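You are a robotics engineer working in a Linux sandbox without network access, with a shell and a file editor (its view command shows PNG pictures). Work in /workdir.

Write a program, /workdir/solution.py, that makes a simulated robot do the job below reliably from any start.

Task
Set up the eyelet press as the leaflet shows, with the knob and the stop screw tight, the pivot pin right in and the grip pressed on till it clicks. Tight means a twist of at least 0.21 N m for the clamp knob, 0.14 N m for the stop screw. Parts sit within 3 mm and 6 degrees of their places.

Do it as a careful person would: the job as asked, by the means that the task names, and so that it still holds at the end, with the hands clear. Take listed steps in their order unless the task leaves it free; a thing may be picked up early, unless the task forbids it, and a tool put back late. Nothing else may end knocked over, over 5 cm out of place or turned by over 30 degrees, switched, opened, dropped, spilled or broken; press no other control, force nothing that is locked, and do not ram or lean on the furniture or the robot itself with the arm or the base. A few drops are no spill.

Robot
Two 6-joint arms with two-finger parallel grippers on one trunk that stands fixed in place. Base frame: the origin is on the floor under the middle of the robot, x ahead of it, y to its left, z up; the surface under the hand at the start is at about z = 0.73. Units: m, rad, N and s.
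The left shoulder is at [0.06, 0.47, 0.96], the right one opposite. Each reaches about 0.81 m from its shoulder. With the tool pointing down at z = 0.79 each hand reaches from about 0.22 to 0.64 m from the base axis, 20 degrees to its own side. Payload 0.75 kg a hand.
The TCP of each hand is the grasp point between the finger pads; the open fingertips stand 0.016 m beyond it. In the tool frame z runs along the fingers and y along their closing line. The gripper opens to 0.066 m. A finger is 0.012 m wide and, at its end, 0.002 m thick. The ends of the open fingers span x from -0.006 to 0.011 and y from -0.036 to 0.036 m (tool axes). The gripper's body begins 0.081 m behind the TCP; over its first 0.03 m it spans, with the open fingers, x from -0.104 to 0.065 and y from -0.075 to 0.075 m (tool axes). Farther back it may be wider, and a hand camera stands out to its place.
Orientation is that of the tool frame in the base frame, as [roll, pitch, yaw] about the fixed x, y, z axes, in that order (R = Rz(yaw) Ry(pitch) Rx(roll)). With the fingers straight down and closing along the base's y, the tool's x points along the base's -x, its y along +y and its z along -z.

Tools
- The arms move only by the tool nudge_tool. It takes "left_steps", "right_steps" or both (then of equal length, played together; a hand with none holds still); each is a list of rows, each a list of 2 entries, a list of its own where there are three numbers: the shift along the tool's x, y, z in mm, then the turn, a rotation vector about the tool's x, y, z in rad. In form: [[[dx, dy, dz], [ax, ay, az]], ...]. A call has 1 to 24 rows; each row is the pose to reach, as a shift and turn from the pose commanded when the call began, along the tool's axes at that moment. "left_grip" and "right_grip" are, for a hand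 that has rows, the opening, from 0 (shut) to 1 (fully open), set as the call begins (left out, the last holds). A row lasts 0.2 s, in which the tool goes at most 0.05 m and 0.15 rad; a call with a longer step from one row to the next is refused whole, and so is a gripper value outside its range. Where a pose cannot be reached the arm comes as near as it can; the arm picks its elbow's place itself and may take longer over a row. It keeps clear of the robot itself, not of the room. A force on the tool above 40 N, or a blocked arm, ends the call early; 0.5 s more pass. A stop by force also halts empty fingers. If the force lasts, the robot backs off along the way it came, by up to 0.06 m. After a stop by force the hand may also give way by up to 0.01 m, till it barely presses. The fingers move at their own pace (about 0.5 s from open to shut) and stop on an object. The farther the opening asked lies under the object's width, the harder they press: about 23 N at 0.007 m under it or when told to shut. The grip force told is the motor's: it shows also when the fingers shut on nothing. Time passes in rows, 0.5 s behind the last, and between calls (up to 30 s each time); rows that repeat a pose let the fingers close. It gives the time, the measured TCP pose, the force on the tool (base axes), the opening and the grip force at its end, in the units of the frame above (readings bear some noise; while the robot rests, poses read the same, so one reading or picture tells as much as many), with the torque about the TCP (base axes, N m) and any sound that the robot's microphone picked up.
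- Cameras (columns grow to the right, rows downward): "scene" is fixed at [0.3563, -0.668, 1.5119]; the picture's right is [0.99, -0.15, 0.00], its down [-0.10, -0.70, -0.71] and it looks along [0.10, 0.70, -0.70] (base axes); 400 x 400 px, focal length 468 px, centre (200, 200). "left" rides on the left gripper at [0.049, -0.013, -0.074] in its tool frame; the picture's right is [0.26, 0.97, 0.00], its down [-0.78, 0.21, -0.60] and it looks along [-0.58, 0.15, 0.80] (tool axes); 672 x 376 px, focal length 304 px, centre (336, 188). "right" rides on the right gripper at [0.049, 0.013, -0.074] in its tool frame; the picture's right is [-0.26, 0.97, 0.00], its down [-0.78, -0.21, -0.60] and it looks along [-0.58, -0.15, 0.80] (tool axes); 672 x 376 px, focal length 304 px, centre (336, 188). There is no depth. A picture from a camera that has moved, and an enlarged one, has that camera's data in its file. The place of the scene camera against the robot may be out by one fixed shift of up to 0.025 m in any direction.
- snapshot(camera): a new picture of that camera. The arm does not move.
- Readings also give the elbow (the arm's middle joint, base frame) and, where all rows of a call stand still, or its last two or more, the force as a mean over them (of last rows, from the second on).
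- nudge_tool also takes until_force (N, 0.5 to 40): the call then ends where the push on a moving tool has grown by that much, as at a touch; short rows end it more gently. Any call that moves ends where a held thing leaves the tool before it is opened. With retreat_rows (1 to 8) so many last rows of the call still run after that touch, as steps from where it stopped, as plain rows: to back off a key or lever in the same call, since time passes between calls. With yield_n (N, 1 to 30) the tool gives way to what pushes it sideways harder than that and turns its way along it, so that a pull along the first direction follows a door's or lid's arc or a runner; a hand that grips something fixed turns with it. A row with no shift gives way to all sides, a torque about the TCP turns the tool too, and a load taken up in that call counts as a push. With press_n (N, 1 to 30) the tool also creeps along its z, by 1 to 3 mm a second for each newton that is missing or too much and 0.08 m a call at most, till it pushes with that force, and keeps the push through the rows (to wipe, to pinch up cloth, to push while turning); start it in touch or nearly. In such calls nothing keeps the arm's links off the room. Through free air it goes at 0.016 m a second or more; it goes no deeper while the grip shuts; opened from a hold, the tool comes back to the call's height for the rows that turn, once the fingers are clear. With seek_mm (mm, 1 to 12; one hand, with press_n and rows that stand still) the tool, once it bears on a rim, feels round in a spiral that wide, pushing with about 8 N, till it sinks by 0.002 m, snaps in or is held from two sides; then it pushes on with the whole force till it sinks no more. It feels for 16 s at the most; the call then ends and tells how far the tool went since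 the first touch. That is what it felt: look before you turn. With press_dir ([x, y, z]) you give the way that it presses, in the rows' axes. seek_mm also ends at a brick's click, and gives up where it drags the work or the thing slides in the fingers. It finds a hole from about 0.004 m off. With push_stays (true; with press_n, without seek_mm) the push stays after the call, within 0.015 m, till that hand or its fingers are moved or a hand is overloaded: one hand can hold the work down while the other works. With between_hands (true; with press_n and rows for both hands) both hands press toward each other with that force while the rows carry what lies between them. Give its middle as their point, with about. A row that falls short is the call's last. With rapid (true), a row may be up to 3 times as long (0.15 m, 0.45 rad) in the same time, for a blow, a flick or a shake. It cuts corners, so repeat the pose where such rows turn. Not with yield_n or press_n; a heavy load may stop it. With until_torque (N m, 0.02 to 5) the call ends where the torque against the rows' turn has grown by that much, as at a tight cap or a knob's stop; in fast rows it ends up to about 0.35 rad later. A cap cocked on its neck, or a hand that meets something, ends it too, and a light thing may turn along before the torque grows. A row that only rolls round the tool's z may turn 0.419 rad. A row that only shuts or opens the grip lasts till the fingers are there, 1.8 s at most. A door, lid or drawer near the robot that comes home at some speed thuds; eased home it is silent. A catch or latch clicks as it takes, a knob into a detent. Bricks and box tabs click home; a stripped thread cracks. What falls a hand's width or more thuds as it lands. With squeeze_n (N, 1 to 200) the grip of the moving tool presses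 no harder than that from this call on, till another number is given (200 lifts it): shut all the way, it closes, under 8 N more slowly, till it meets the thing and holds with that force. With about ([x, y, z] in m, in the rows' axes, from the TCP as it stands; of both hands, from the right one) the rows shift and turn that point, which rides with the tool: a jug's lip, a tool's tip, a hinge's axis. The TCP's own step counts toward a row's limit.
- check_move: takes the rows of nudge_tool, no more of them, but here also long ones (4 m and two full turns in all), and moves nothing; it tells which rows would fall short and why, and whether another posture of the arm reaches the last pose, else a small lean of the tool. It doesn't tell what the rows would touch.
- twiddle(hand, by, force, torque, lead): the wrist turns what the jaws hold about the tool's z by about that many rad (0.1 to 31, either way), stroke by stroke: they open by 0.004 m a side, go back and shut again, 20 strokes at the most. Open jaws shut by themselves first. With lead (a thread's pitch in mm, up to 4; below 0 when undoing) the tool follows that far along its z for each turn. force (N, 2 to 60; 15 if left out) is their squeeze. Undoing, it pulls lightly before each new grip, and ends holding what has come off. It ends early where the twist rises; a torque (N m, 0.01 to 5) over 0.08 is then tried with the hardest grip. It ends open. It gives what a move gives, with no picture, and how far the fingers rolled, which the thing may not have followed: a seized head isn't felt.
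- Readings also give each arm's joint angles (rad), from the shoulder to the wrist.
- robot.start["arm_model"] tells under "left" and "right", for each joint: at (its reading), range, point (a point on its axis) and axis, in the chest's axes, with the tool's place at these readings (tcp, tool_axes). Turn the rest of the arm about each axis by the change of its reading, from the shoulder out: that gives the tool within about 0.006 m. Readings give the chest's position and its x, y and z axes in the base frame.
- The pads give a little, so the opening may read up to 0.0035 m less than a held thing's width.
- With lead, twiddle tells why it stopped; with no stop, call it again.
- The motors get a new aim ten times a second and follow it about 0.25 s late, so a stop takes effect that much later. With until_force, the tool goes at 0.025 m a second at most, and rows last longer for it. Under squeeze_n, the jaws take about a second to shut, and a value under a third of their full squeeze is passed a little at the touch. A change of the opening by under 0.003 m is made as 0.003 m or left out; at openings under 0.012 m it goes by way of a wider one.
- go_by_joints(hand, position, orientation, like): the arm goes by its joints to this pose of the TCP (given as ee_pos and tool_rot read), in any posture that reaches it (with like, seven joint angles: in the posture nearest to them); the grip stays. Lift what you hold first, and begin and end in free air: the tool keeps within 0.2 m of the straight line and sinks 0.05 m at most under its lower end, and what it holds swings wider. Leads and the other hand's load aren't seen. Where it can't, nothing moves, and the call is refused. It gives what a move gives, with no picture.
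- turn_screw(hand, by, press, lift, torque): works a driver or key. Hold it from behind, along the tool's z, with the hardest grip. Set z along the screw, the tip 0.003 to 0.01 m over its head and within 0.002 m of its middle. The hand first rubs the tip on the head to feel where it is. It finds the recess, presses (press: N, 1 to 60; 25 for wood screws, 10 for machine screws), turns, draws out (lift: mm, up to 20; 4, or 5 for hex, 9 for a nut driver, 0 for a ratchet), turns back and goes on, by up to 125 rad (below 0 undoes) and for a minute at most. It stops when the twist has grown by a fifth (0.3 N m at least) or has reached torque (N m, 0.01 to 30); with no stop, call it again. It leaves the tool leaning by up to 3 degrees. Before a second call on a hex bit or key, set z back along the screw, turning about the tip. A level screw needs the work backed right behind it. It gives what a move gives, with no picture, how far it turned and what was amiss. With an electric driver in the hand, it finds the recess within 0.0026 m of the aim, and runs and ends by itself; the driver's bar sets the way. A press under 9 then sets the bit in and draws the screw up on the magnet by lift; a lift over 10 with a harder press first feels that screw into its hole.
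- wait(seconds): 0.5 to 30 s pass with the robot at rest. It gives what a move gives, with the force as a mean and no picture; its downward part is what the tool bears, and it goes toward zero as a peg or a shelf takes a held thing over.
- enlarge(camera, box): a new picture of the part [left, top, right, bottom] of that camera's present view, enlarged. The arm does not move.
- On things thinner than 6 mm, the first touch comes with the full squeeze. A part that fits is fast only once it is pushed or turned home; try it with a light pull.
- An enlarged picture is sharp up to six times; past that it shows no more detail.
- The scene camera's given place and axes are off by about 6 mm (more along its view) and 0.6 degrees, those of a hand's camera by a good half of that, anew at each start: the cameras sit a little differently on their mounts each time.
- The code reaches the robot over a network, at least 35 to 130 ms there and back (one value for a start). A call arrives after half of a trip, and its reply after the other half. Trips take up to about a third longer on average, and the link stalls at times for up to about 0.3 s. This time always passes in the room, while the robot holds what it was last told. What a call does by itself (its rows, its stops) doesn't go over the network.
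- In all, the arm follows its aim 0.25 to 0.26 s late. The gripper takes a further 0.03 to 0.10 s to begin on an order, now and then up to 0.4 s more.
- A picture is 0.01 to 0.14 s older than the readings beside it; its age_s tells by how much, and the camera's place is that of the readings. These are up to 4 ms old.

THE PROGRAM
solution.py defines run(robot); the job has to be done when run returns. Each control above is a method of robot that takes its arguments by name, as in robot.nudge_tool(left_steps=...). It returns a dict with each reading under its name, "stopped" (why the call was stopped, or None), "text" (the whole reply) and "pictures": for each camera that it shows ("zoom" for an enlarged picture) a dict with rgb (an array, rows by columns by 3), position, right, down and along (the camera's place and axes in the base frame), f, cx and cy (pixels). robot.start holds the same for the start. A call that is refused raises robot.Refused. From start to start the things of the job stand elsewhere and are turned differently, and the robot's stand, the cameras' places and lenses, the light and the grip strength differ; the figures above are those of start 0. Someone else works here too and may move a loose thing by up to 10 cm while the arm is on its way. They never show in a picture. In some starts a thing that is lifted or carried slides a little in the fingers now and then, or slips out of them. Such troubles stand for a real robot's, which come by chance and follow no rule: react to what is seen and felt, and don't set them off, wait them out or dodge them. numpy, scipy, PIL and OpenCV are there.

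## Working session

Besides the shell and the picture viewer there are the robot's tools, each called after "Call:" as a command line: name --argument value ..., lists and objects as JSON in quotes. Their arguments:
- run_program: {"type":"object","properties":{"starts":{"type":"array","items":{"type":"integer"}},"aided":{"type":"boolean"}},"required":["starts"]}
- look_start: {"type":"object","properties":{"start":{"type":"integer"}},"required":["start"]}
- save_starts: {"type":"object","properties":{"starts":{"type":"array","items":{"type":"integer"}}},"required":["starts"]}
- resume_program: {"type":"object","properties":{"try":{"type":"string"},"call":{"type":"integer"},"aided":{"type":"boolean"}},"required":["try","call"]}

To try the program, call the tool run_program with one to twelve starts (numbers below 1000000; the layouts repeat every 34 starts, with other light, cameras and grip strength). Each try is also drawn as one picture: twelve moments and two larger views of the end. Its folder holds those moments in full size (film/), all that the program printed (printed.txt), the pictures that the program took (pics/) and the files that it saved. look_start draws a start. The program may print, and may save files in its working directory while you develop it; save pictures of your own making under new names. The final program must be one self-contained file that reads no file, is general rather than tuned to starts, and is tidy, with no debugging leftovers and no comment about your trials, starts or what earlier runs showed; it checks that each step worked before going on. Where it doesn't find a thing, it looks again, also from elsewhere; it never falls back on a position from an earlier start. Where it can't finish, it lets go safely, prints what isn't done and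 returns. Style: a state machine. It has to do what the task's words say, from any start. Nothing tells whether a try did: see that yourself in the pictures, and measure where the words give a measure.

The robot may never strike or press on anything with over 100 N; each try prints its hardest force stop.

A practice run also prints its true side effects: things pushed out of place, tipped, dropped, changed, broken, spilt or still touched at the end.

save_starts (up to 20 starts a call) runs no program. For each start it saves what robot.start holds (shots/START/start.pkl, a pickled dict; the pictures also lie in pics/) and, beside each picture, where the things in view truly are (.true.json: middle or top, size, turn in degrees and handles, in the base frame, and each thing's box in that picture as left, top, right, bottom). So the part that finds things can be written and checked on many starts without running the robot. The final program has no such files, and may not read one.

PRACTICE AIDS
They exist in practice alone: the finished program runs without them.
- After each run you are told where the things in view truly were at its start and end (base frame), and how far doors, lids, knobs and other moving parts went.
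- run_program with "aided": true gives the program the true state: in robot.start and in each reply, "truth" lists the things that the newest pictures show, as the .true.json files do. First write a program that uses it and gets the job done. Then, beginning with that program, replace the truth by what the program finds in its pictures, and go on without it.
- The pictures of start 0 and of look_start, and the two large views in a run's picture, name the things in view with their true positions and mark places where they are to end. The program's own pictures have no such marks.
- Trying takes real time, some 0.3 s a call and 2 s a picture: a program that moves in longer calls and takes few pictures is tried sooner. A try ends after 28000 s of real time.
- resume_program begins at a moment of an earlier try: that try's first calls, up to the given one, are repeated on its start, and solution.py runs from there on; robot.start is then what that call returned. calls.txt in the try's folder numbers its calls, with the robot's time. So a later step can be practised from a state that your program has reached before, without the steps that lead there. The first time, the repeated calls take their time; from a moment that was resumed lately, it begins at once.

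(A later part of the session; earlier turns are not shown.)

```bash
cd /workdir && cat src/n_job.py && cat dev/hooks.py dev/t10.py
```

```text
# ------------------------------------------------------------------- the job

# The forces with which a part is pushed home while it is held, and afterwards with the fingertips.
PUSHES = {"shoe": (3,), "pin": (4,), "grip": (4, 8, 11, 14)}
POKES = {"shoe": (1.5, 3), "pin": (2, 5, 9), "grip": range(4, 35, 3)}
# The part that, once fitted, keeps another from being taken out.
LOCKS = {"shoe": "knob", "die": "ram", "spring": "ram", "ram": "lever", "lever": "pin"}
PATIENCE = 14


class Job(Finisher):
    """The state machine: each state does one step and gives the state that follows."""

    def __init__(self, robot):
        super().__init__(robot)
        self.part, self.moving, self.hand, self.stances = "shoe", None, "left", {}
        self.secured, self.checked, self.doubtful, self.unwanted = set(), set(), set(), set()
        self.calibrated, self.reviewed = False, False
        self.searches, self.troubles = collections.Counter(), collections.Counter()

    def run(self):
        state = self.calibrating
        while state:
            note("STATE", state.__name__, self.part)
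            try:
                state = state()
            except Exception as trouble:
                note("TROUBLE", trouble, "" if isinstance(trouble, Trouble) else traceback.format_exc())
                self.troubles[self.part] += 1
                state = self.recovering
            if state and self.troubles[self.part] > PATIENCE:
                state = self.finishing

    def calibrating(self):
        views = []
        for hand in HANDS:
            self.park(OTHER[hand])
            self.find_press(hand)
            self.things = dict.fromkeys(("clutter", "backdrop"), self.calibration.press)
            views += self.calibrate(hand)
        self.things["leaflet"] = leaflet_pose(views, self.calibration.press)
        self.calibrated = True
        return self.choosing

    def missing(self):
        """The things that are to be looked for: all for a while, and the part that is due until it is found."""
        return [name for name in BOARDS[::-1] + tuple(SEATS) if name not in self.things and not self.holder(name)
                and (self.searches[name] < 2 or name in (self.part, MATES.get(self.part)))]

    def choosing(self):
        """Goes through the parts in the leaflet's order, and at the end checks them all once more."""
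        due = [name for name in SEATS if name not in self.checked]
        if not due and not self.reviewed:
            self.checked, self.reviewed = set(), True
            return self.choosing
        if not due:
            return self.finishing
        self.part = "pin" if self.steadying else due[0]
        if self.part in self.placed:
            return self.checking
        if self.missing():
            self.unwanted = set(SEATS)
        self.unwanted = {name for name in self.unwanted if self.holder(name)}
        if self.unwanted:
            return self.unloading
        if self.missing():
            return self.searching
        self.things.pop("clutter", None)
        return self.fetching

    def searching(self):
        names = self.missing()
        name = names[0]
        names = [name] if name in BOARDS else names
        centre = self.last_seen.get(name, apply(self.calibration.press, (-0.05, -0.25 if name == "rest" else 0.24, 0)))
        spread_by = (0.07 if name in self.last_seen else 0.17) * (1 + self.searches[name])
        self.survey(names, centre, spread_by)
        for name in names:
            self.searches[name] = 0 if name in self.things else self.searches[name] + 1
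        if self.searches[names[0]]:
            self.troubles[self.part] += 2 * (names[0] in (self.part, MATES.get(self.part)))
            raise Trouble("the " + names[0] + " was not found")
        return self.choosing

    def next_moves(self):
        """The part to handle now and its stances. The pin has to be in hand before the lever goes to its seat."""
        if self.part != "lever":
            return self.plan_past_others(self.part)
        if self.holder("pin"):
            chain = self.plan("pin")
            return self.plan_past_others("lever") if len(chain) == 1 else ("pin", chain)
        name, chain = self.plan_past_others("lever")
        return self.plan_past_others("pin") if name == "lever" and 0 < len(chain) < 3 else (name, chain)

    def fetching(self):
        """Makes the next move toward holding the part that is due before its seat."""
        self.moving, chain = self.next_moves()
        note("PLAN", self.moving, " | ".join("%s c%.1f+%.1f t%.0f" % (s.hand[0], s.cost, s.hold.cost, math.acos(min(1, -s.T[2, 2])) / DEG) for s in chain))
        if not chain:
            self.unwanted, self.booked = set(SEATS), {}
            raise Trouble("there is no way to handle the " + self.moving)
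        self.hand, self.stances[self.moving] = chain[0].hand, chain[0]
        if chain[0].place.seated:
            return self.inserting
        if self.holder(self.moving):
            self.put(chain[0])
        else:
            self.troubles[self.part] += 0.25
            self.take(self.moving, chain[0])
            self.unwanted = set() if chain[-1].place.seated else {self.moving}
        return self.choosing

    def unloading(self):
        """Lays a held part on a clear spot of the bench."""
        self.steadying, self.moving = None, max(self.unwanted)
        hand = self.holder(self.moving)
        self.withdraw(hand)
        for drop in (0, 0.003, 0.008):
            if chain := self.plan(self.moving, aside=True, drop=drop):
                self.put(chain[0])
                break
        self.free(hand)
        return self.choosing

    def inserting(self):
        self.insert(self.stances[self.part])
        if self.part != "lever":
            return self.releasing
        self.steadying = self.hand
        self.arms[self.hand].relax()
        return self.choosing

    def releasing(self):
        """Pushes the part home, if it is one that is pushed, and lets go of it."""
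        arm, stance = self.arms[self.hand], self.stances[self.part]
        for force in PUSHES.get(self.part, ()):
            if not arm.clicked():
                self.push(stance, 0, force)
        self.placed.add(self.part)
        self.secured = self.secured | {self.part} if arm.clicked() and self.part == "grip" else self.secured - {self.part}
        self.let_go(stance)
        return self.checking

    def checking(self):
        """Looks whether the part sits as it should, and decides what it still needs."""
        name = self.part
        if not self.measure(name, self.hand):
            if LOCKS.get(name) in self.placed or name in self.secured - {"shoe", "pin"}:
                self.checked.add(name)
                self.doubtful.add(name)
                return self.choosing
            self.placed.remove(name)
            self.forget(name)
            raise Trouble("the " + name + " is not in its seat")
        if name not in self.secured:
            if name in TWISTS:
                return self.tightening
            if name == "grip" or name in POKES and self.shortfall(name) > 0.0007:
                return self.pressing
        if self.shortfall(name) > (0.0012 if name in TWISTS else 0.0022):
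            self.secured.discard(name)
            self.placed -= {name} - set(TWISTS) - set(POKES)
            raise Trouble("the " + name + " is not right in")
        self.checked.add(name)
        if name == "die" and "knob" not in self.placed and self.shortfall("shoe") > 0.0007:
            self.checked.remove("shoe")
            self.secured.discard("shoe")
        if self.steadying:
            self.part, self.hand, self.steadying = "lever", self.steadying, None
            return self.releasing
        return self.choosing

    def tightening(self):
        """Tightens a thread, and once more if the joints' friction hid the twist the first time."""
        if self.tighten(self.part):
            self.doubtful.discard(self.part)
        elif self.part not in self.doubtful:
            self.doubtful.add(self.part)
            return self.checking
        self.secured |= {self.part, SEATS[self.part].host}
        self.checked -= {"die"} if self.part == "knob" else set()
        return self.checking

    def pressing(self):
        if not self.poke(self.part, POKES[self.part]) and self.part == "grip":
            raise Trouble("the grip has not clicked")
        self.secured.add(self.part)
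        return self.checking

    def recovering(self):
        """Finds out what the hands still hold and gets them clear; the part that gave trouble will be taken up afresh."""
        for hand, (name, G) in list(self.held.items()):
            self.arms[hand].grip(0)
            if self.arms[hand].width < EMPTY:
                along, across = self.misfit(hand)
                self.things[name] = self.arms[hand].tool() @ self.held.pop(hand)[1]
                if name == self.part != "lever" and along < SEATS[name].entry + 0.02 and norm(across) < 0.015:
                    self.placed.add(name)
                else:
                    self.forget(name)
        if self.steadying and not (self.holder("lever") and "pin" in self.placed):
            self.steadying, self.unwanted = None, set(MATES)
        self.unwanted.add(self.moving)
        self.checked -= {SEATS[self.part].host} - self.secured
        for hand in set(HANDS) - {self.steadying}:
            self.withdraw(hand)
        return self.choosing if self.calibrated else self.calibrating

    def finishing(self):
        """Lays down what the hands still hold, takes them clear of the press and reports."""
        self.steadying = None
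        for hand in HANDS:
            try:
                self.free(hand)
                self.park(hand)
            except Exception as trouble:
                print("The", hand, "hand could not be parked:", trouble)
        due = [name for name in SEATS if name not in self.checked - self.doubtful]
        print("Not fitted, or not confirmed: " + ", ".join(due) if due else "The press is set up.")

# ---- dev hooks
import os,time,pickle,traceback
np.set_printoptions(precision=2,suppress=True,linewidth=170)
class DEV: calls=0;t0=time.time();n=0;log=open('log.txt','w',buffering=1);truth={};simt=0;rt=0
def note(*a):
    print('[%d]'%DEV.calls,*[('%.3g'%v if abs(v)<100 else '%.1f'%v) if isinstance(v,(float,np.floating)) else v for v in a],file=DEV.log)
def show(tag,view,items=(),others=(),on=True):
    if not on: return
    im=(255*(view.rgb/255.)**(1/1.5)).astype(np.uint8)
    cols=[(255,255,0),(0,255,0),(255,0,255),(0,255,255),(255,0,0),(255,255,255)]
    for k,(shape,T) in enumerate(items):
        for u,v in np.rint(view.project(apply(T,shape.P[view.samples(shape,T,others,3000)]))[0]).astype(int): im[v,u]=cols[k%6]
    os.makedirs('dbg',exist_ok=True);DEV.n+=1;cv2.imwrite('dbg/%04d_%03d_%s.jpg'%(DEV.calls,DEV.n,tag),im[...,::-1],[1,92])
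class Spy:
    def __init__(s,r): s.__dict__['r']=r
    def __getattr__(s,k):
        a=getattr(s.r,k)
        if k in('start','Refused'): return a
        def f(**kw):
            DEV.calls+=1;t=time.time();r=a(**kw);DEV.rt+=time.time()-t
            for t in r.get('truth') or []:
                o=DEV.truth.get(t['name']);c=getattr(DEV,'cell',None);n=NT.get(t['name'])
                if o and c and n and c.calibration.press is not None and not c.holder(n) and not o.get('held') and (norm(np.subtract(o['centre'],t['centre']))>.0015 or abs(o['tilt']-t['tilt'])>2):
                    note('MOVED',n,'by',np.subtract(t['centre'],o['centre'])@c.calibration.press[:3,:3]/MM,'tilt',o['tilt'],t['tilt'],'since',o['at'])
                DEV.truth[t['name']]=dict(t,at=DEV.calls,held=bool(c and n and c.holder(n)))
            if r.get('stopped'): note('STOPPED',k,r['stopped'])
            if k not in('snapshot','enlarge'):
                ex=[l for l in r['text'].split('\n') if not l.startswith(('time_s','left_','right_','chest','left joints','right joints','stops so far','stopped in'))]
                if ex: note('TEXT',ex)
            return r
        return f
def dump(cell,tag,extra=None):
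    r=cell.robot;cell.robot=None
    for a in cell.arms.values(): a.robot=None
    d=dict(cell={k:v for k,v in vars(cell).items() if k not in('arms','calibration','robot','stances','stance')},cal=vars(cell.calibration),arms={h:{k:v for k,v in vars(a).items() if k not in('robot','calibration','reply')} for h,a in cell.arms.items()},extra=extra if not isinstance(extra,Stance) else dict(vars(extra),hold=vars(extra.hold)),calls=DEV.calls,start=r.start)
    pickle.dump(d,open('state_%s.pkl'%tag,'wb'));note('DUMP',tag,'real',round(time.time()-DEV.t0),'robot',round(DEV.rt))
    cell.robot=r
    for a in cell.arms.values(): a.robot=r
def restore(robot,cls,path):
    d=pickle.load(open(path,'rb'));robot.r.start=d['start'];cell=cls(robot)
    vars(cell).update(d['cell']);vars(cell.calibration).update(d['cal'])
    for h in HANDS: vars(cell.arms[h]).update(d['arms'][h])
    DEV.calls=d['calls'];return cell,d['extra']
TN={'die':'eyelet die','knob':'clamp knob','screw':'stop screw','spring':'return spring','ram':'press ram','pin':'pivot pin','grip':'lever grip','lever':'press lever','shoe':'die shoe','rack':'tooling rack','rest':'lever rest'}
NT={v:k for k,v in TN.items()}
def start_no(): return int(os.getcwd().split('start')[1].split('_')[0])
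def tr(c,n):
    t=DEV.truth.get(TN[n])
    if t: note('TRUE',n,apply(inv(c.calibration.press),t['centre'])/MM,'yaw',t['yaw'],'tilt',t['tilt'],'')
def ft(c,h,tag=''):
    r=c.arms[h].reply;R=c.calibration.press[:3,:3];a=c.arms[h]
    note('FT',tag,h,'F',np.array(r[h+'_ft_force'])@R,'M',np.array(r[h+'_torque'])@R,'pinch',apply(inv(c.calibration.press)@a.tool(),PINCH)/MM,'dq',np.round((a.q-a.aim)/MM),'w',a.width/MM)
def where(c,h):
    n,G=c.held[h];X=inv(c.calibration.press)@c.arms[h].tool()@G
    note('HELD',n,'at',X[:3,3]/MM,'z',X[:3,2]/DEG,'x',X[:3,0]/DEG if n in('shoe','lever') else '')
def verdict(c):
    B=inv(c.calibration.press);out=[]
    for n in SEATS:
        t=DEV.truth.get(TN[n])
        if t: out.append('%s %s'%(n,np.round((apply(B,t['centre'])-middle(n,SEATS[n].T))/MM).astype(int)))
    note('VERDICT',*out)
class DevJob(Job):
    def fetching(self):
        if not hasattr(self,'dumped'): self.dumped=1;dump(self,'sur',DEV.truth)
        return Job.fetching(self)
    def checking(self):
        n=self.part
        try: return Job.checking(self)
        finally: tr(self,n)
def run(robot):
    robot=Spy(robot);c=DEV.cell=DevJob(robot)
    try: c.run()
    except Exception: note(traceback.format_exc());print('CRASH')
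    verdict(c);note('END t',c.arms['left'].reply['time_s'],dict(c.troubles));dump(c,'end',DEV.truth)
```

```bash
cd /workdir && cat src/k_work.py src/l_fit.py
```

```text
# ------------------------------------------------------------------ handling

LIFT = EZ * 0.035
# The lever stays in its place only once the pin is in, so the two hands fit them together.
MATES = {"lever": "pin", "pin": "lever"}
# The tilts in which a part may be put down on the bench.
LAID = {"shoe": (0,), "die": (0, 62), "knob": (90, 180), "screw": (90, 180), "spring": (0, 90), "ram": (86,), "lever": (90,),
        "pin": (85, 180), "grip": (90,)}


class Handler(Cell):
    """Takes parts up and puts them down."""

    def __init__(self, robot):
        super().__init__(robot)
        self.placed, self.trodden, self.last_seen, self.booked = set(), np.zeros((0, 2)), {}, {}

    def holder(self, name):
        return next((hand for hand, (held, _) in self.held.items() if held == name), None)

    def frame(self, name):
        """The press's pose as it is implied by what a part goes into."""
        host, press = SEATS[name].host, self.calibration.press
        if host not in self.placed:
            return press
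        return matched(host, self.things[host], press @ SEATS[host].T) @ inv(SEATS[host].T)

    def ground(self):
        """The edges of the stretch of bench on which things have been seen to stand."""
        corners = [apply(T, np.vstack(SHAPES[n].pieces)[::3])[:, :2] for n, T in self.things.items() if n in RESTS]
        corners += [self.trodden, apply(self.calibration.press, [(-0.2, -0.12, 0), (-0.2, 0.25, 0), (0.05, 0, 0)])[:, :2]]
        hull = ConvexHull(np.vstack(corners))
        self.trodden = hull.points[hull.vertices]
        return hull.equations

    def stations(self, name, count, goal, drop):
        """Places where a part may be put down: at so many clear spots for each hand, and as many for both."""
        edges, shape = self.ground(), SHAPES[name]
        taken = self.obstacles([name])
        if name != "shoe" and "shoe" not in self.placed:
            taken.append((SHAPES["shoe"], shifted(SEATS["shoe"].before(self.calibration.press, 0.08), -EZ * 0.014)))

        def room(P):
            inside = -(P[:, :2] @ edges[:, :2].T + edges[:, 2]).max(1)
            return np.min([s.distance(apply(inv(T), P)) for s, T in taken] + [3 * inside + 0.06], axis=0)

        cells = np.array([(x, y, BENCH_Z + 0.005) for x in np.arange(0.28, 0.62, 0.01) for y in np.arange(-0.4, 0.45, 0.01)])
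        tight = np.maximum(0.07 + shape.radius - room(cells), 0) ** 2 * 40 + np.maximum(0.33 - cells[:, 0], 0)
        reach = [np.abs(np.linalg.norm((cells - SHOULDER[hand])[:, :2], axis=1) - 0.42) for hand in HANDS]
        turns = [rot(EZ * yaw * DEG) @ rot(EY * tilt * DEG) for tilt in LAID[name]
                 for yaw in range(0, 360, 30 if tilt % 180 or name == "shoe" else 360)]
        places = []
        for far in (reach + [np.maximum(*reach)]) * count:
            spot = cells[(tight + far).argmin()]
            tight += 10 * (np.linalg.norm(cells - spot, axis=1) < 0.055)
            for R in turns:
                if room(apply(laid(name, R, spot), shape.P[::len(shape.P) // 60])).min() > 0.008:
                    places.append(Place(shifted(laid(name, R, spot), EZ * drop), [LIFT], goal=goal))
                    for roll in (-1, 1) * (name == "lever" and not goal):
                        places.append(Place(laid(name, R @ rot(EZ * roll * 90 * DEG), spot), [LIFT]))
                        tipped = shifted(laid(name, R @ rot(EZ * roll * 52 * DEG), spot), EZ * 0.005)
                        places.append(Place(tipped, [LIFT], slant=0.8, settles=places[-1]))
        return places

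    def spaces(self, name, *without):
        """The free space of each hand that is at liberty to handle a part."""
        return {hand: Space(hand, self.obstacles((name,) + without), OPEN, None, self.steadying and self.body(self.steadying))
                for hand in HANDS if self.held.get(hand, [name])[0] == name}

    def resting_place(self, name):
        """Where a part lies; near the press it is lifted no higher than it takes to get clear."""
        T = self.things[name]
        cramped = SHAPES["press"].distance(apply(inv(self.calibration.press), [middle(name, T)]))[0] < 0.03
        lift = EZ * 0.05 if name == "ram" else EZ * (0.022 if name == "knob" else 0.013) if cramped else LIFT
        return Place(T, [lift], slant=0.75, rolls=np.array([0, -8, 8, -15, 15] if name == "lever" else [0]) * DEG)

    def plan(self, name, aside=False, without=(), drop=0.0):
        """Stances that bring a part to its seat, or only out of the way; more places on the bench are tried as need be."""
        frame, seat = self.frame(name), SEATS[name]
        hand = self.holder(name)
        held = hand and (hand, Hold(squared(name, self.held[hand][1]), self.arms[hand].width + 0.001, planned=False))
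        spaces = self.spaces(name, *without)
        out, chain = frame[:3, :3] @ seat.way * (seat.release - seat.entry), []
        for count in (0, 1, 4):
            places = [] if held else [self.resting_place(name)]
            places += self.stations(name, count, aside, drop)
            if not aside:
                places.append(Place(seat.before(frame, seat.release), [out] + [out + EZ * 0.02] * (name == "shoe"), seat.hands,
                                    slant=2, seated=True, rival=self.booked.get(MATES.get(name))))
            if any(place.goal for place in places):
                cost, chain = cheapest_chain(name, places, spaces, held)
                if cost < (18, 36)[count > 0] - 8 * bool(held):
                    break
        if chain and name in MATES and not aside:
            last = chain[-1]
            self.booked[name] = body_balls(last.hand, last.q, last.opening)
        return chain

    def plan_past_others(self, name):
        """A part and its stances: this one, or first a loose one that lies on it, in its way in or in the hands' way."""
        seat, frame = SEATS[name], self.frame(name)
        loose = [other for other in SEATS if other in self.things and other != name and other not in self.placed]
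        swept = [(seat.before(frame, d), 0.004) for d in np.linspace(0, seat.entry, 4)]
        if name in self.things:
            swept += [(shifted(self.things[name], EZ * rise), 0.0015) for rise in (0.005, 0.015)]

        def clearance(other):
            P = apply(self.things[other], SHAPES[other].P[::9])
            return min(SHAPES[name].distance(apply(inv(T), P)).min() - margin for T, margin in swept)

        loose.sort(key=clearance)
        for other in itertools.takewhile(lambda other: clearance(other) < 0, loose):
            if chain := self.plan(other, aside=True):
                return other, chain
        own = self.plan(name)
        if not own or max(stance.cost for stance in own) > 12:
            near = [other for other in loose if clearance(other) < 0.09]
            for other in near:
                easier = self.plan(name, without=[other] if own else near)
                if easier and (not own or max(stance.cost for stance in easier) < 8) and (chain := self.plan(other, aside=True)):
                    return other, chain
        return name, own

    def aimed(self, name, stance):
        """The tool's pose for a stance, by the latest sight of the part."""
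        return matched(name, spun(self.things[name], stance.roll), stance.T @ stance.hold.G) @ inv(stance.hold.G)

    def forget(self, name):
        self.last_seen[name] = middle(name, self.things.pop(name))
        self.certainty.pop(name, None)

    def refresh(self, hand, name):
        """Looks closely at a resting part. If it is gone it is forgotten, and so is a board that has gone with it."""
        if self.sharpen(hand, name):
            return
        for board in [board for board in BOARDS if board in self.things]:
            under = [(SHAPES[board], self.things[board])]
            load = [part for part in SEATS if part in self.things and floor_under(middle(part, self.things[part]), under) > BENCH_Z]
            if name in load and not self.sharpen(hand, board):
                for thing in set(load + [board]) - {name}:
                    self.forget(thing)
        self.forget(name)
        raise Trouble("the " + name + " is not where it was")

    def seize(self, name, stance):
        """Comes to a part in two stages, looking at each, and grips it; gives the tool's pose."""
        hand, arm, T = stance.hand, self.arms[stance.hand], stance.T
        self.park(OTHER[hand])
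        self.withdraw(hand)
        arm.opening = OPEN
        self.travel(hand, inverse(hand, shifted(T, stance.back * 0.06)))
        self.way_out[hand] = (T, stance.back * 0.06, stance.opening)
        for distance in (0.024, 0):
            if self.in_sight(hand, name):
                self.refresh(hand, name)
            T = self.aimed(name, stance)
            if norm(gap(T, stance.T)[0]) > 0.006 or norm(gap(T, stance.T)[1]) > 10 * DEG:
                raise Trouble("the " + name + " lies otherwise than was thought")
            arm.opening = stance.opening
            arm.line(shifted(T, stance.back * (distance + 0.002)))
        arm.settle(T, PINCH, (0.0015, 0.0015, 0.001))
        note("at part", (inv(T) @ arm.tool())[:3, 3] / MM)
        before = inv(arm.tool()) @ spun(self.things[name], stance.roll)
        arm.grip(0)
        note("gripped", name, arm.width / MM, arm.reply[hand + "_finger_force"])
        if abs(arm.width - stance.hold.width) > 0.005:
            raise Trouble("the fingers missed the " + name)
        self.held[hand] = (name, shifted(before, EY * (middle(name, stance.hold.G) - middle(name, before))[1]))
        del self.things[name], self.way_out[hand]
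        return T

    def take(self, name, stance):
        """Lifts a part; if it has to be taken again, another hold will be preferred."""
        stance.hold.cost += 1.5
        T = self.seize(name, stance)
        self.way_out[stance.hand] = (T, stance.place.exits[0], stance.opening)
        self.withdraw(stance.hand)
        self.check_held(stance.hand)

    def check_grip(self, hand):
        """Makes sure, by an arm's last readings, that neither hand has lost its part."""
        for holder, (name, _) in self.held.items():
            if self.arms[hand].reply[holder + "_grip_width"] < EMPTY:
                raise Trouble("the " + name + " has slipped out")

    def check_held(self, hand, view=None):
        """Makes sure that a part is still in the fingers, and measures how it sits there."""
        self.check_grip(hand)
        if not self.inspect(hand, view):
            raise Trouble("the " + self.held[hand][0] + " is not made out in the fingers")

    def let_go(self, stance):
        """Opens the fingers and draws the hand away."""
        arm = self.arms[stance.hand]
        name, G = self.held.pop(stance.hand)
        self.things[name] = arm.tool() @ G
        self.certainty.pop(name, None)
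        self.way_out[stance.hand] = (arm.tool(), stance.back * 0.06, stance.opening)
        self.withdraw(stance.hand)

    def carried(self, hand, P, like):
        """The tool's pose, near like, that gives the held part the pose P."""
        name, G = self.held[hand]
        return matched(name, P, like @ G) @ inv(G)

    def put(self, stance):
        """Lays the held part on the bench."""
        hand, arm, P = stance.hand, self.arms[stance.hand], stance.T @ stance.hold.G
        name = self.held[hand][0]
        self.park(OTHER[hand])
        self.travel(hand, inverse(hand, shifted(stance.T, stance.place.exits[-1])))
        self.check_grip(hand)
        self.inspect(hand)
        T = self.carried(hand, P, stance.T)
        self.way_out[hand] = (T, LIFT, stance.opening)
        arm.line(shifted(T, EZ * 0.004))
        arm.line(shifted(T, -EZ * 0.0005), pace=0.003, free=False)
        self.let_go(stance)
        self.things[name] = matched(name, stance.place.settles.P, self.things[name])
        if not self.in_sight(hand, name):
            self.visit(hand, middle(name, P), 0.17 + SHAPES[name].radius, without=[name])
        self.refresh(hand, name)

    def free(self, hand):
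        """Rids a hand of its part, whatever way it is held, by lowering it until it touches."""
        if hand in self.held:
            arm = self.arms[hand]
            self.park(hand)
            T = arm.tool()
            fall = apply(T, np.vstack([self.held_points(hand), (0, 0, 0.02)]))[:, 2].min() - floor_under(T[:3, 3], self.obstacles())
            arm.line(shifted(T, -EZ * (fall - 0.002)), free=False, until_force=20)
            self.last_seen[self.held.pop(hand)[0]] = arm.tool()[:3, 3]
            self.way_out[hand] = (arm.tool(), EZ * fall, OPEN)


# ------------------------------------------------------------------- fitting

COARSE_TO_FINE = (14, 8, 5, 3, 2, 1.5)
BLOCKED = 0.0028
# The least twist that counts as tight, the threads' pitch, and how far above its seat a thread catches.
TWISTS, PITCH, THREAD = {"knob": 0.21, "screw": 0.14}, 0.001, 0.0061


class Fitter(Handler):
    """Brings parts into their seats."""

    def __init__(self, robot):
        super().__init__(robot)
        self.drift, self.drift_doubt = np.zeros(3), np.eye(3)

    def target(self, stance, distance):
        """The tool's pose that holds the part so far before its seat.

        An arm that bears down on a rim skids away from its shoulder, so a part is lowered a little to the near side of its hole.
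        """
        name = self.held[stance.hand][0]
        seat = SEATS[name]
        T = self.carried(stance.hand, seat.before(self.frame(name), distance), stance.T)
        skid = unit((T[:3, 3] - SHOULDER[stance.hand]) * (1, 1, 0)) * -seat.way[2] * 0.0008 * (distance > seat.rim - 0.0046)
        return shifted(T, self.drift - skid)

    def misfit(self, hand):
        """How far the held part is from its seat: along its way in, and across it."""
        name, G = self.held[hand]
        frame, seat = self.frame(name), SEATS[name]
        way, place = frame[:3, :3] @ seat.way, shifted(frame @ seat.T, self.drift)
        d = gap(matched(name, self.arms[hand].tool() @ G, place), place)[0]
        return d @ way, d - way * (d @ way)

    def fit_near(self, eye, view, name, T, point):
        """Fits a thing whose turn is known well in an enlarged picture; gives a point's shift and its covariance."""
        prior, others = pinned(spread(0.0015, 0.006), T, point), self.screens(eye, [name])
        fit = max((fit_edges(SHAPES[name], T, [view], prior, others, widths) for widths in (COARSE_TO_FINE, COARSE_TO_FINE[2:])), key=merit)
        ray = unit(point - view.T[:3, 3])
        cover = fit.doubt(point, 0.006) + np.outer(ray, ray) * 0.0005 ** 2 + np.eye(3) * 0.0001 ** 2
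        shift = apply(fit.T @ inv(T), point) - point
        note("  near", eye, name, merit(fit), fit.count, shift @ self.calibration.press[:3, :3] / MM, np.sqrt(np.diag(cover)) / MM)
        show("near_" + name, view, [(SHAPES[name], fit.T)], others)
        return (shift, cover) if merit(fit) > 0.4 and view.inside(view.project(point)[0]) else (np.zeros(3), np.eye(3))

    def sight_seat(self, hand, eye):
        """Sees a held part and its seat in one picture, and so learns how far the arm's readings drift from the truth."""
        name, G = self.held[hand]
        seat, frame = SEATS[name], self.frame(name)
        mouth, tip = seat.before(frame, seat.rim)[:3, 3], matched(name, self.arms[hand].tool() @ G, frame @ seat.T)[:3, 3]
        centre = middle(name, self.arms[hand].tool() @ G)
        view = self.look(eye, (mouth + centre) / 2, max(0.036, norm(mouth - centre) / 2 + 0.02))
        if eye == hand:
            self.check_held(hand, view)
        elif not self.sight_press(eye, [self.look(eye), view]):
            return
        host, host_doubt = self.fit_near(eye, view, seat.host, self.things.get(seat.host, self.calibration.press), mouth)
        part, part_doubt = self.fit_near(eye, view, name, self.arms[hand].tool() @ self.held[hand][1], tip)
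        gain = self.drift_doubt @ np.linalg.inv(self.drift_doubt + host_doubt + part_doubt)
        self.drift = self.drift + gain @ (host - part - self.drift)
        self.drift_doubt = self.drift_doubt - gain @ self.drift_doubt + np.eye(3) * 0.0002 ** 2
        note("drift", self.drift @ frame[:3, :3] / MM, "off", -self.misfit(hand)[1] @ frame[:3, :3] / MM)

    def watch(self, hand):
        """Brings the other hand's camera to where it sees the held part's way in from another side."""
        name, other = self.held[hand][0], OTHER[hand]
        mouth = SEATS[name].before(self.frame(name), SEATS[name].entry + 0.004)[:3, 3]
        side = unit((SHOULDER[other] - mouth) * (1, 1, 0)) + 0.6 * EZ
        return other == self.steadying or self.visit(other, mouth, 0.17, side, without=[name], room=0.03)

    def push(self, stance, distance, force=0.0):
        """Moves the held part toward a place on its way in, leaning on it with a force; tells whether the arm was stopped."""
        name = self.held[stance.hand][0]
        way = self.frame(name)[:3, :3] @ SEATS[name].way
        stopped = self.arms[stance.hand].line(self.target(stance, distance), free=False, pace=0.004, push=way * force)
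        along, across = self.misfit(stance.hand)
        note("step", distance / MM, force, along / MM, -across @ self.calibration.press[:3, :3] / MM)
        self.check_grip(stance.hand)
        if along < distance + BLOCKED:
            self.drift = self.drift - 0.3 * across
        return bool(stopped)

    def advance(self, stance):
        """Moves a lined-up part in by steps, a little harder where it sticks; tells whether it went straight in."""
        name, lined_up = self.held[stance.hand][0], self.drift
        last = SEATS[name].release - 0.002
        first = max(SEATS[name].rim - 0.0045, last)
        for distance in np.linspace(first, last, math.ceil((first - last) / 0.009) + 1):
            for force in (0,) if name in ("spring", "lever") else (0, 4):
                if self.push(stance, distance, force) or norm(self.drift - lined_up) > 0.0025:
                    return False
                if self.misfit(stance.hand)[0] < max(distance, last + 0.0017) + BLOCKED:
                    break
            else:
                return False
        return True

    def catch(self, stance):
        """Stirs a screw in the mouth of its thread, and tells by a light pull whether it has caught."""
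        arm, T = self.arms[stance.hand], self.target(stance, THREAD - 0.0018)
        circle = [shifted(T, rot(EZ * angle * DEG) @ EX * 0.0006) for angle in range(0, 360, 45)]
        arm.line(*circle, T, free=False)
        self.push(stance, THREAD + 0.005)
        self.check_held(stance.hand)
        if self.misfit(stance.hand)[0] > THREAD + 0.002:
            return False
        self.push(stance, THREAD)
        return True

    def insert(self, stance):
        """Lines a held part up by sight and moves it in; where it meets the rim, it is drawn back and lined up anew."""
        hand, arm, name = stance.hand, self.arms[stance.hand], self.held[stance.hand][0]
        seat, watched = SEATS[name], None
        self.drift, self.drift_doubt, arm.heard = np.zeros(3), np.eye(3) * 0.001 ** 2, ""
        self.park(OTHER[hand])
        self.travel(hand, inverse(hand, shifted(stance.T, stance.place.exits[-1])))
        self.sight_press(hand, [self.look(hand)])
        self.check_held(hand)
        arm.line(self.target(stance, seat.entry))
        self.way_out[hand] = (stance.T, stance.place.exits[0], stance.opening)
        for attempt in range(10):
            self.sight_seat(hand, hand)
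            if watched is None and (attempt or np.trace(self.drift_doubt) > 0.0015 ** 2):
                watched = self.watch(hand)
            if watched:
                self.sight_seat(hand, OTHER[hand])
            self.drift = self.drift + self.rng.normal(size=3) * 0.0001 * max(attempt - 3, 0)
            arm.settle(self.target(stance, seat.entry), self.held[hand][1][:3, 3], 0.0009, 3)
            if self.advance(stance) and (name not in TWISTS or self.catch(stance)):
                return
            back = self.frame(name)[:3, :3] @ seat.way * (self.misfit(hand)[0] - seat.entry)
            arm.line(shifted(arm.tool(), back), free=False, pace=0.006)
        raise Trouble("the " + name + " does not go in")
```

```bash
cd /workdir && cat src/m_secure.py && cat src/g_arm.py
```

```text
# ------------------------------------------------------ checking and securing

class Finisher(Fitter):
    """Checks parts that are in their seats, and drives them home."""

    def shortfall(self, name):
        """How far a part in its seat still has to go."""
        return (SEATS[name].T[:3, 3] - apply(inv(self.frame(name)), self.things[name][:3, 3])) @ SEATS[name].way

    def fit_seated(self, hand, name, views, least=0.54):
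        """Fits a part on the line of its way in; tells whether it is there, and straight."""
        shape, seat, frame, others = SHAPES[name], SEATS[name], self.frame(name), self.screens(hand, [name])
        turn = (0.005, 0.005, 0.015) if name == "shoe" else (0.03, 0.03, 0.6 if name in SPINS else 0.03)
        prior = spread(0.0003 if name == "lever" else 0.0008 + 0.004 * np.abs(seat.way), turn, frame[:3, :3])
        rough = views[-1].crop(middle(name, frame @ seat.T), shape.radius + 0.025, 2200)
        distances = (0,) if name == "lever" else (0, 0.003, 0.006, 0.009, self.shortfall(name))
        starts = [spun(seat.before(frame, d), a * DEG) for d in distances for a in SPINS.get(name, (0,))]
        fits = [(fit_edges(shape, T, [rough], prior, others, (4, 3, 2), most=300), T) for T in starts]
        fit, start = max(fits, key=lambda pair: pair[0].support)
        fit = fit_edges(shape, fit.T, views, prior, others, (3, 2, 1.3), start)
        off = gap(frame @ seat.T, fit.T)[0] @ frame[:3, :3]
        astray = max(norm(np.cross(off, seat.way)), off @ seat.way)
        there = merit(fit) > least and astray < 0.003 and norm(swing(start[:3, 2], fit.T[:3, 2])) < 6 * DEG
        note("seated", name, merit(fit), fit.count, off / MM, swing(start[:3, 2], fit.T[:3, 2]) / DEG, colour_share(name, fit.T, views[-1], self.neutral[hand]))
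        show("seated_" + name, views[-1], [(shape, fit.T)], others)
        if there:
            self.things[name] = fit.T
        return there

    def measure(self, name, hand):
        """Sees a part and the press in the same pictures, from other sides if need be; tells whether it is in its seat."""
        seat = SEATS[name]
        place, way = self.frame(name) @ seat.T, self.frame(name)[:3, :3] @ seat.way * (1, 1, 0)
        spot = apply(place, (-0.05, 0, 0.012) if name == "shoe" else EZ * PINCHES[name][0][0] * MM)
        for eye in [eye for eye in (hand, OTHER[hand], hand) if eye != self.steadying]:
            side = unit((SHOULDER[eye] - spot) * (1, 1, 0)) + 0.7 * EZ + self.rng.normal(size=3) * 0.1
            self.park(OTHER[eye])
            if self.visit(eye, spot, 0.18 + SHAPES[name].radius / 2, side - 0.8 * way * (side @ way), without=SEATS, room=0.025):
                views = [self.look(eye), self.look(eye, middle(name, place), SHAPES[name].radius + 0.025)]
                framed = self.sight_press(eye, views) and (seat.host == "press" or self.fit_seated(eye, seat.host, views, 0.4))
                if framed and self.fit_seated(eye, name, views):
                    return True
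        return False

    def stroke(self, sweep, height, squeeze):
        """Grips a head, turns it through a sweep, opens and turns back; tells the turns made and the twist felt at their end."""
        hand, arm = sweep[0].hand, self.arms[sweep[0].hand]
        path = arm.postures([shifted(stance.T, EZ * height) for stance in sweep])
        arm.opening = 0
        arm.follow(path[1:], pace=1, free=False, push=-EZ, squeeze_n=squeeze)
        reached = int(np.argmin([norm(q - arm.angles()) for q in path]))
        twist = (arm.reply[hand + "_torque"] + np.cross(gap(sweep[0].place.P, arm.tool())[0], arm.reply[hand + "_ft_force"]))[2]
        note("stroke", height / MM, reached, len(path) - 1, arm.width / MM, twist, arm.reply[hand + "_torque"][2], arm.reply[hand + "_ft_force"])
        if abs(arm.width - sweep[0].hold.width) > 0.005:
            raise Trouble("the fingers missed the head that they were to turn")
        arm.opening = sweep[0].opening
        arm.follow(path[max(reached - 1, 0)::-1], pace=1, squeeze_n=200)
        return reached / (len(path) - 1) * (len(sweep) - 1) * NOTCH / 360, twist

    def tighten(self, name):
        """Runs a thread down with a grip that slips before it strips; tells whether the twist grew by as much as is asked."""
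        sweep = best_sweep(name, self.calibration.press @ SEATS[name].T, self.spaces(name))
        if not sweep:
            raise Trouble("there is no way to turn the " + name)
        hand, arm, height = sweep[0].hand, self.arms[sweep[0].hand], self.shortfall(name)
        height = THREAD if height > THREAD - 0.002 else height
        T = shifted(sweep[0].T, EZ * height)
        self.park(OTHER[hand])
        self.withdraw(hand)
        arm.opening = sweep[0].opening = sweep[0].hold.width + 0.012
        self.travel(hand, inverse(hand, shifted(T, -T[:3, 2] * 0.04)))
        self.sight_press(hand, [self.look(hand)])
        self.way_out[hand] = (T, -T[:3, 2] * 0.04, arm.opening)
        arm.settle(T, PINCH, 0.001)
        loose, felt = [0.1], 0
        while height > (-0.3 if felt > 1 else -1.5) * PITCH:
            turns, twist = self.stroke(sweep, max(height, 0), 22 if height > PITCH else 30)
            height -= max(turns, 0.05) * PITCH
            if height > PITCH:
                loose.append(twist)
            else:
                felt += twist - np.median(loose) > TWISTS[name]
        self.withdraw(hand)
        return felt > 0

    def poke(self, name, forces):
        """Presses a part home with shut fingertips, harder and harder; tells whether it clicked."""
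        stance = best_poke(name, self.things[name], self.spaces(name))
        if stance is None:
            raise Trouble("there is no way to press on the " + name)
        hand, arm, out = stance.hand, self.arms[stance.hand], stance.place.exits[0]
        self.park(OTHER[hand])
        self.withdraw(hand)
        arm.opening = 0
        self.travel(hand, inverse(hand, shifted(stance.T, out)))
        self.way_out[hand] = (stance.T, out, 0)
        arm.settle(shifted(stance.T, unit(out) * 0.003), limit=0.001)
        T, arm.heard = shifted(stance.T, -unit(out) * self.shortfall(name)), ""
        aim = T
        for force in forces:
            stopped = arm.line(aim, free=False, pace=0.003, push=-unit(out) * force)
            stray = gap(arm.tool(), T)[0]
            note("poke", force, -stray @ self.calibration.press[:3, :3] / MM, np.array(arm.reply[hand + "_ft_force"]) @ self.calibration.press[:3, :3])
            if stopped or arm.clicked() or norm(stray) > 0.007:
                break
            aim = shifted(aim, stray - unit(out) * (stray @ unit(out)))
        arm.relax()
        self.withdraw(hand)
        return arm.clicked()


# -------------------------------------------------------------------- arms

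OPEN, EMPTY = 0.066, 0.0025
PINCH = np.array([0.002, 0, 0.008])
PARKED = np.array([-0.5, -0.5, 2.0, 0.0, 1.6, 0.0])
# A joint rests off its command by: a constant, a share of its load, its friction, and friction that grows with the load.
LAG = np.array([[0, 0, 4, 0], [4, 2.6, 11, 1.4], [0, 2.2, 4, 1.8], [0, 8, 4.5, 3], [0, 6, 6, 2], [0, 0, 5, 0]]) * MM
LAG_SPREAD = np.array([[1, 0, 1, 0], [3, 0.7, 3, 0.4], [4, 1.5, 3, 0.8], [1, 3, 1, 2], [1, 4, 1, 2], [1, 1, 1, 1]]) * MM
STIFFNESS = np.array([90, 135, 200, 40, 80, 14])
LAG_NOISE = np.array([1.3, 1.7, 2.2, 3.5, 3.0, 3.5]) * MM


class Trouble(Exception):
    """A step did not go as planned."""


def joint_load(hand, q):
    """Torque of the arm's own weight about each joint."""
    P, axes, T = joint_frames(hand, q)
    torque = np.zeros(6)
    for last, mass, centre in ((2, 0.8, 0.3 * P[1] + 0.7 * P[2]), (3, 0.75, (P[2] + P[4]) / 2),
                               (5, 0.12, P[4] + 0.045 * T[:3, 2]), (6, 0.7, apply(T, (-0.012, 0, -0.11)))):
        torque[:last] += 9.81 * mass * np.cross(centre - P[:last], axes[:last])[:, 2]
    return torque


def lag_terms(hand, q, way):
    load = joint_load(hand, q)
    return np.c_[np.ones(6), load, -way, -way * np.abs(load)]


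class Arm:
    """One arm. It is told true joint angles and leads its soft joints by as much as they lag."""

    def __init__(self, robot, hand, calibration):
        self.robot, self.hand, self.calibration = robot, hand, calibration
        self.lag, self.doubt = LAG.copy(), np.array([np.diag(s ** 2) for s in LAG_SPREAD])
        self.way, self.command, self.opening, self.told, self.heard = np.zeros(6), None, OPEN, OPEN, ""
        self.q = np.delete(robot.start[hand + "_joint angles"], 2)
        self.read(robot.start)
        self.aim = self.q

    def read(self, reply):
        self.reply, self.width = reply, round(float(reply[self.hand + "_grip_width"]), 4)
        R = Rotation.from_euler("xyz", reply[self.hand + "_tool_rot"]).as_matrix()
        self.q = np.delete(reply[self.hand + "_joint angles"], 2)
        self.read_pose(pose(R, reply[self.hand + "_ee_pos"]))
        self.heard += " ".join(line for line in reply.get("text", "").splitlines() if line.startswith("heard"))

    def clicked(self):
        return "snap" in self.heard or "click" in self.heard

    def read_pose(self, T):
        q = inverse(self.hand, T, self.q)
        if q is not None and np.abs(q - self.q).max() < 0.2:
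            self.q = q

    def angles(self):
        return self.calibration.true_angles(self.hand, self.q)

    def tool(self):
        return forward(self.hand, self.angles())

    def camera(self):
        return self.tool() @ self.calibration.mount[self.hand]

    def jump(self, command):
        """Sets the motors' command outright."""
        T = forward(self.hand, command)
        self.read(self.robot.go_by_joints(hand=self.hand, position=T[:3, 3].tolist(), like=np.insert(command, 2, 0).tolist(),
                                          orientation=Rotation.from_matrix(T[:3, :3]).as_euler("xyz").tolist()))
        self.command, self.aim, self.way = command, self.q, np.zeros(6)

    def relax(self):
        """Commands the arm to where it is, so that it presses on nothing."""
        self.jump(self.q - (lag_terms(self.hand, self.q, np.zeros(6)) * self.lag).sum(1))

    def send(self, commands, **options):
        """Plays motor commands as rows, once the fingers have moved; tells why they were cut short, if they were."""
        if self.command is None:
            self.relax()
        poses, last = [self.command] * int(self.opening != self.told), self.command
        self.told = self.opening
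        for command in commands:
            d, w = gap(forward(self.hand, last), forward(self.hand, command))
            n = int(max(norm(d) / 0.045, norm(w) / 0.135)) + 1
            poses += list(np.linspace(last, command, n + 1)[1:])
            last = command
        for first in range(0, len(poses), 24):
            back, batch = inv(forward(self.hand, self.command)), poses[first:first + 24]
            steps = [back @ forward(self.hand, q) for q in batch]
            rows = [[(T[:3, 3] / MM).tolist(), rotvec(T[:3, :3]).tolist()] for T in steps]
            self.read(self.robot.nudge_tool(**{self.hand + "_steps": rows, self.hand + "_grip": self.opening / OPEN}, **options))
            self.command = batch[-1]
            reason = self.reply["stopped"]
            if reason:
                self.relax()
                return reason
        return None

    def follow(self, path, pace=0.035, free=True, push=(0, 0, 0), **options):
        """Goes through true postures, so far a row; a free move, one that touches nothing, teaches the lag."""
        start = self.q if free else self.aim
        commands, last = [], start
        for posture in path:
            posture = self.calibration.motor_angles(self.hand, posture)
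            n = int(norm((posture - last) * LEVERS) / pace) + 1
            for k, q in enumerate(np.linspace(last, posture, n + 1)[1:]):
                way = np.clip(self.way + (posture - last) / n / LAG_NOISE, -1, 1)
                if np.abs(way - self.way)[:3].max() > 1 and norm(posture - last) / n > 0.006:
                    here = q - (posture - last) / n
                    commands.append(here - (lag_terms(self.hand, here, 0.8 * way) * self.lag).sum(1))
                self.way = way
                commands.append(q - (lag_terms(self.hand, q, way) * self.lag).sum(1))
            last = posture
        points, axes, T = joint_frames(self.hand, last)
        commands = list(commands + np.dot(push, twists(points, axes, apply(T, PINCH))[:3]) / STIFFNESS)
        end, self.aim = commands.pop(), last
        before = commands[-1] if commands else end if self.command is None else self.command
        reason = self.send(commands + [before + (end - before) * s for s in (0.6, 0.88, 1, 1)], **options)
        if free and reason:
            raise Trouble("the " + self.hand + " arm was stopped: " + str(reason))
        if free:
            self.learn(norm(last - start))
        return reason

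    def learn(self, travel):
        terms = lag_terms(self.hand, self.q, self.way)
        for j in range(6):
            self.doubt[j, 0, 0] += (LAG_SPREAD[j, 0] * (0.35 + min(travel, 1))) ** 2
            gain = self.doubt[j] @ terms[j] / (terms[j] @ self.doubt[j] @ terms[j] + LAG_NOISE[j] ** 2)
            self.lag[j] += gain * np.clip(self.q[j] - self.aim[j], -0.015, 0.015)
            self.doubt[j] -= np.outer(gain, terms[j] @ self.doubt[j])
        self.lag = np.clip(self.lag, LAG - 5 * LAG_SPREAD, LAG + 5 * LAG_SPREAD)

    def postures(self, poses, start=None):
        """True joint angles along straight lines through the poses."""
        q = self.calibration.true_angles(self.hand, self.aim) if start is None else start
        path, last = [], forward(self.hand, q)
        for T in poses:
            d, w = gap(last, T)
            n = int(max(norm(d) / 0.015, norm(w) / 0.1)) + 1
            for i in range(1, n + 1):
                ahead = inverse(self.hand, blend(last, T, i / n), q)
                if ahead is None or np.abs(ahead - q).max() > 0.9 or not comfortable(ahead, -0.08):
                    raise Trouble("the " + self.hand + " arm cannot follow a line")
                path.append(q := ahead)
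            last = T
        return path

    def line(self, *poses, pace=0.008, free=True, **options):
        return self.follow(self.postures(poses, self.angles() if free else None), pace, free, **options)

    def settle(self, T, point=(0, 0, 0.008), limit=0.0006, tries=5):
        """Repeats a move until a point of the tool is within limit (one, or one for each base axis) of its place."""
        for _ in range(tries):
            if norm((apply(T, point) - apply(self.tool(), point)) / limit) < 1 and norm(gap(T, self.tool())[1]) < DEG:
                return
            self.line(T)

    def grip(self, opening, squeeze=200):
        if self.command is None:
            self.relax()
        self.opening = min(opening, OPEN)
        self.send([self.command], squeeze_n=squeeze)
```

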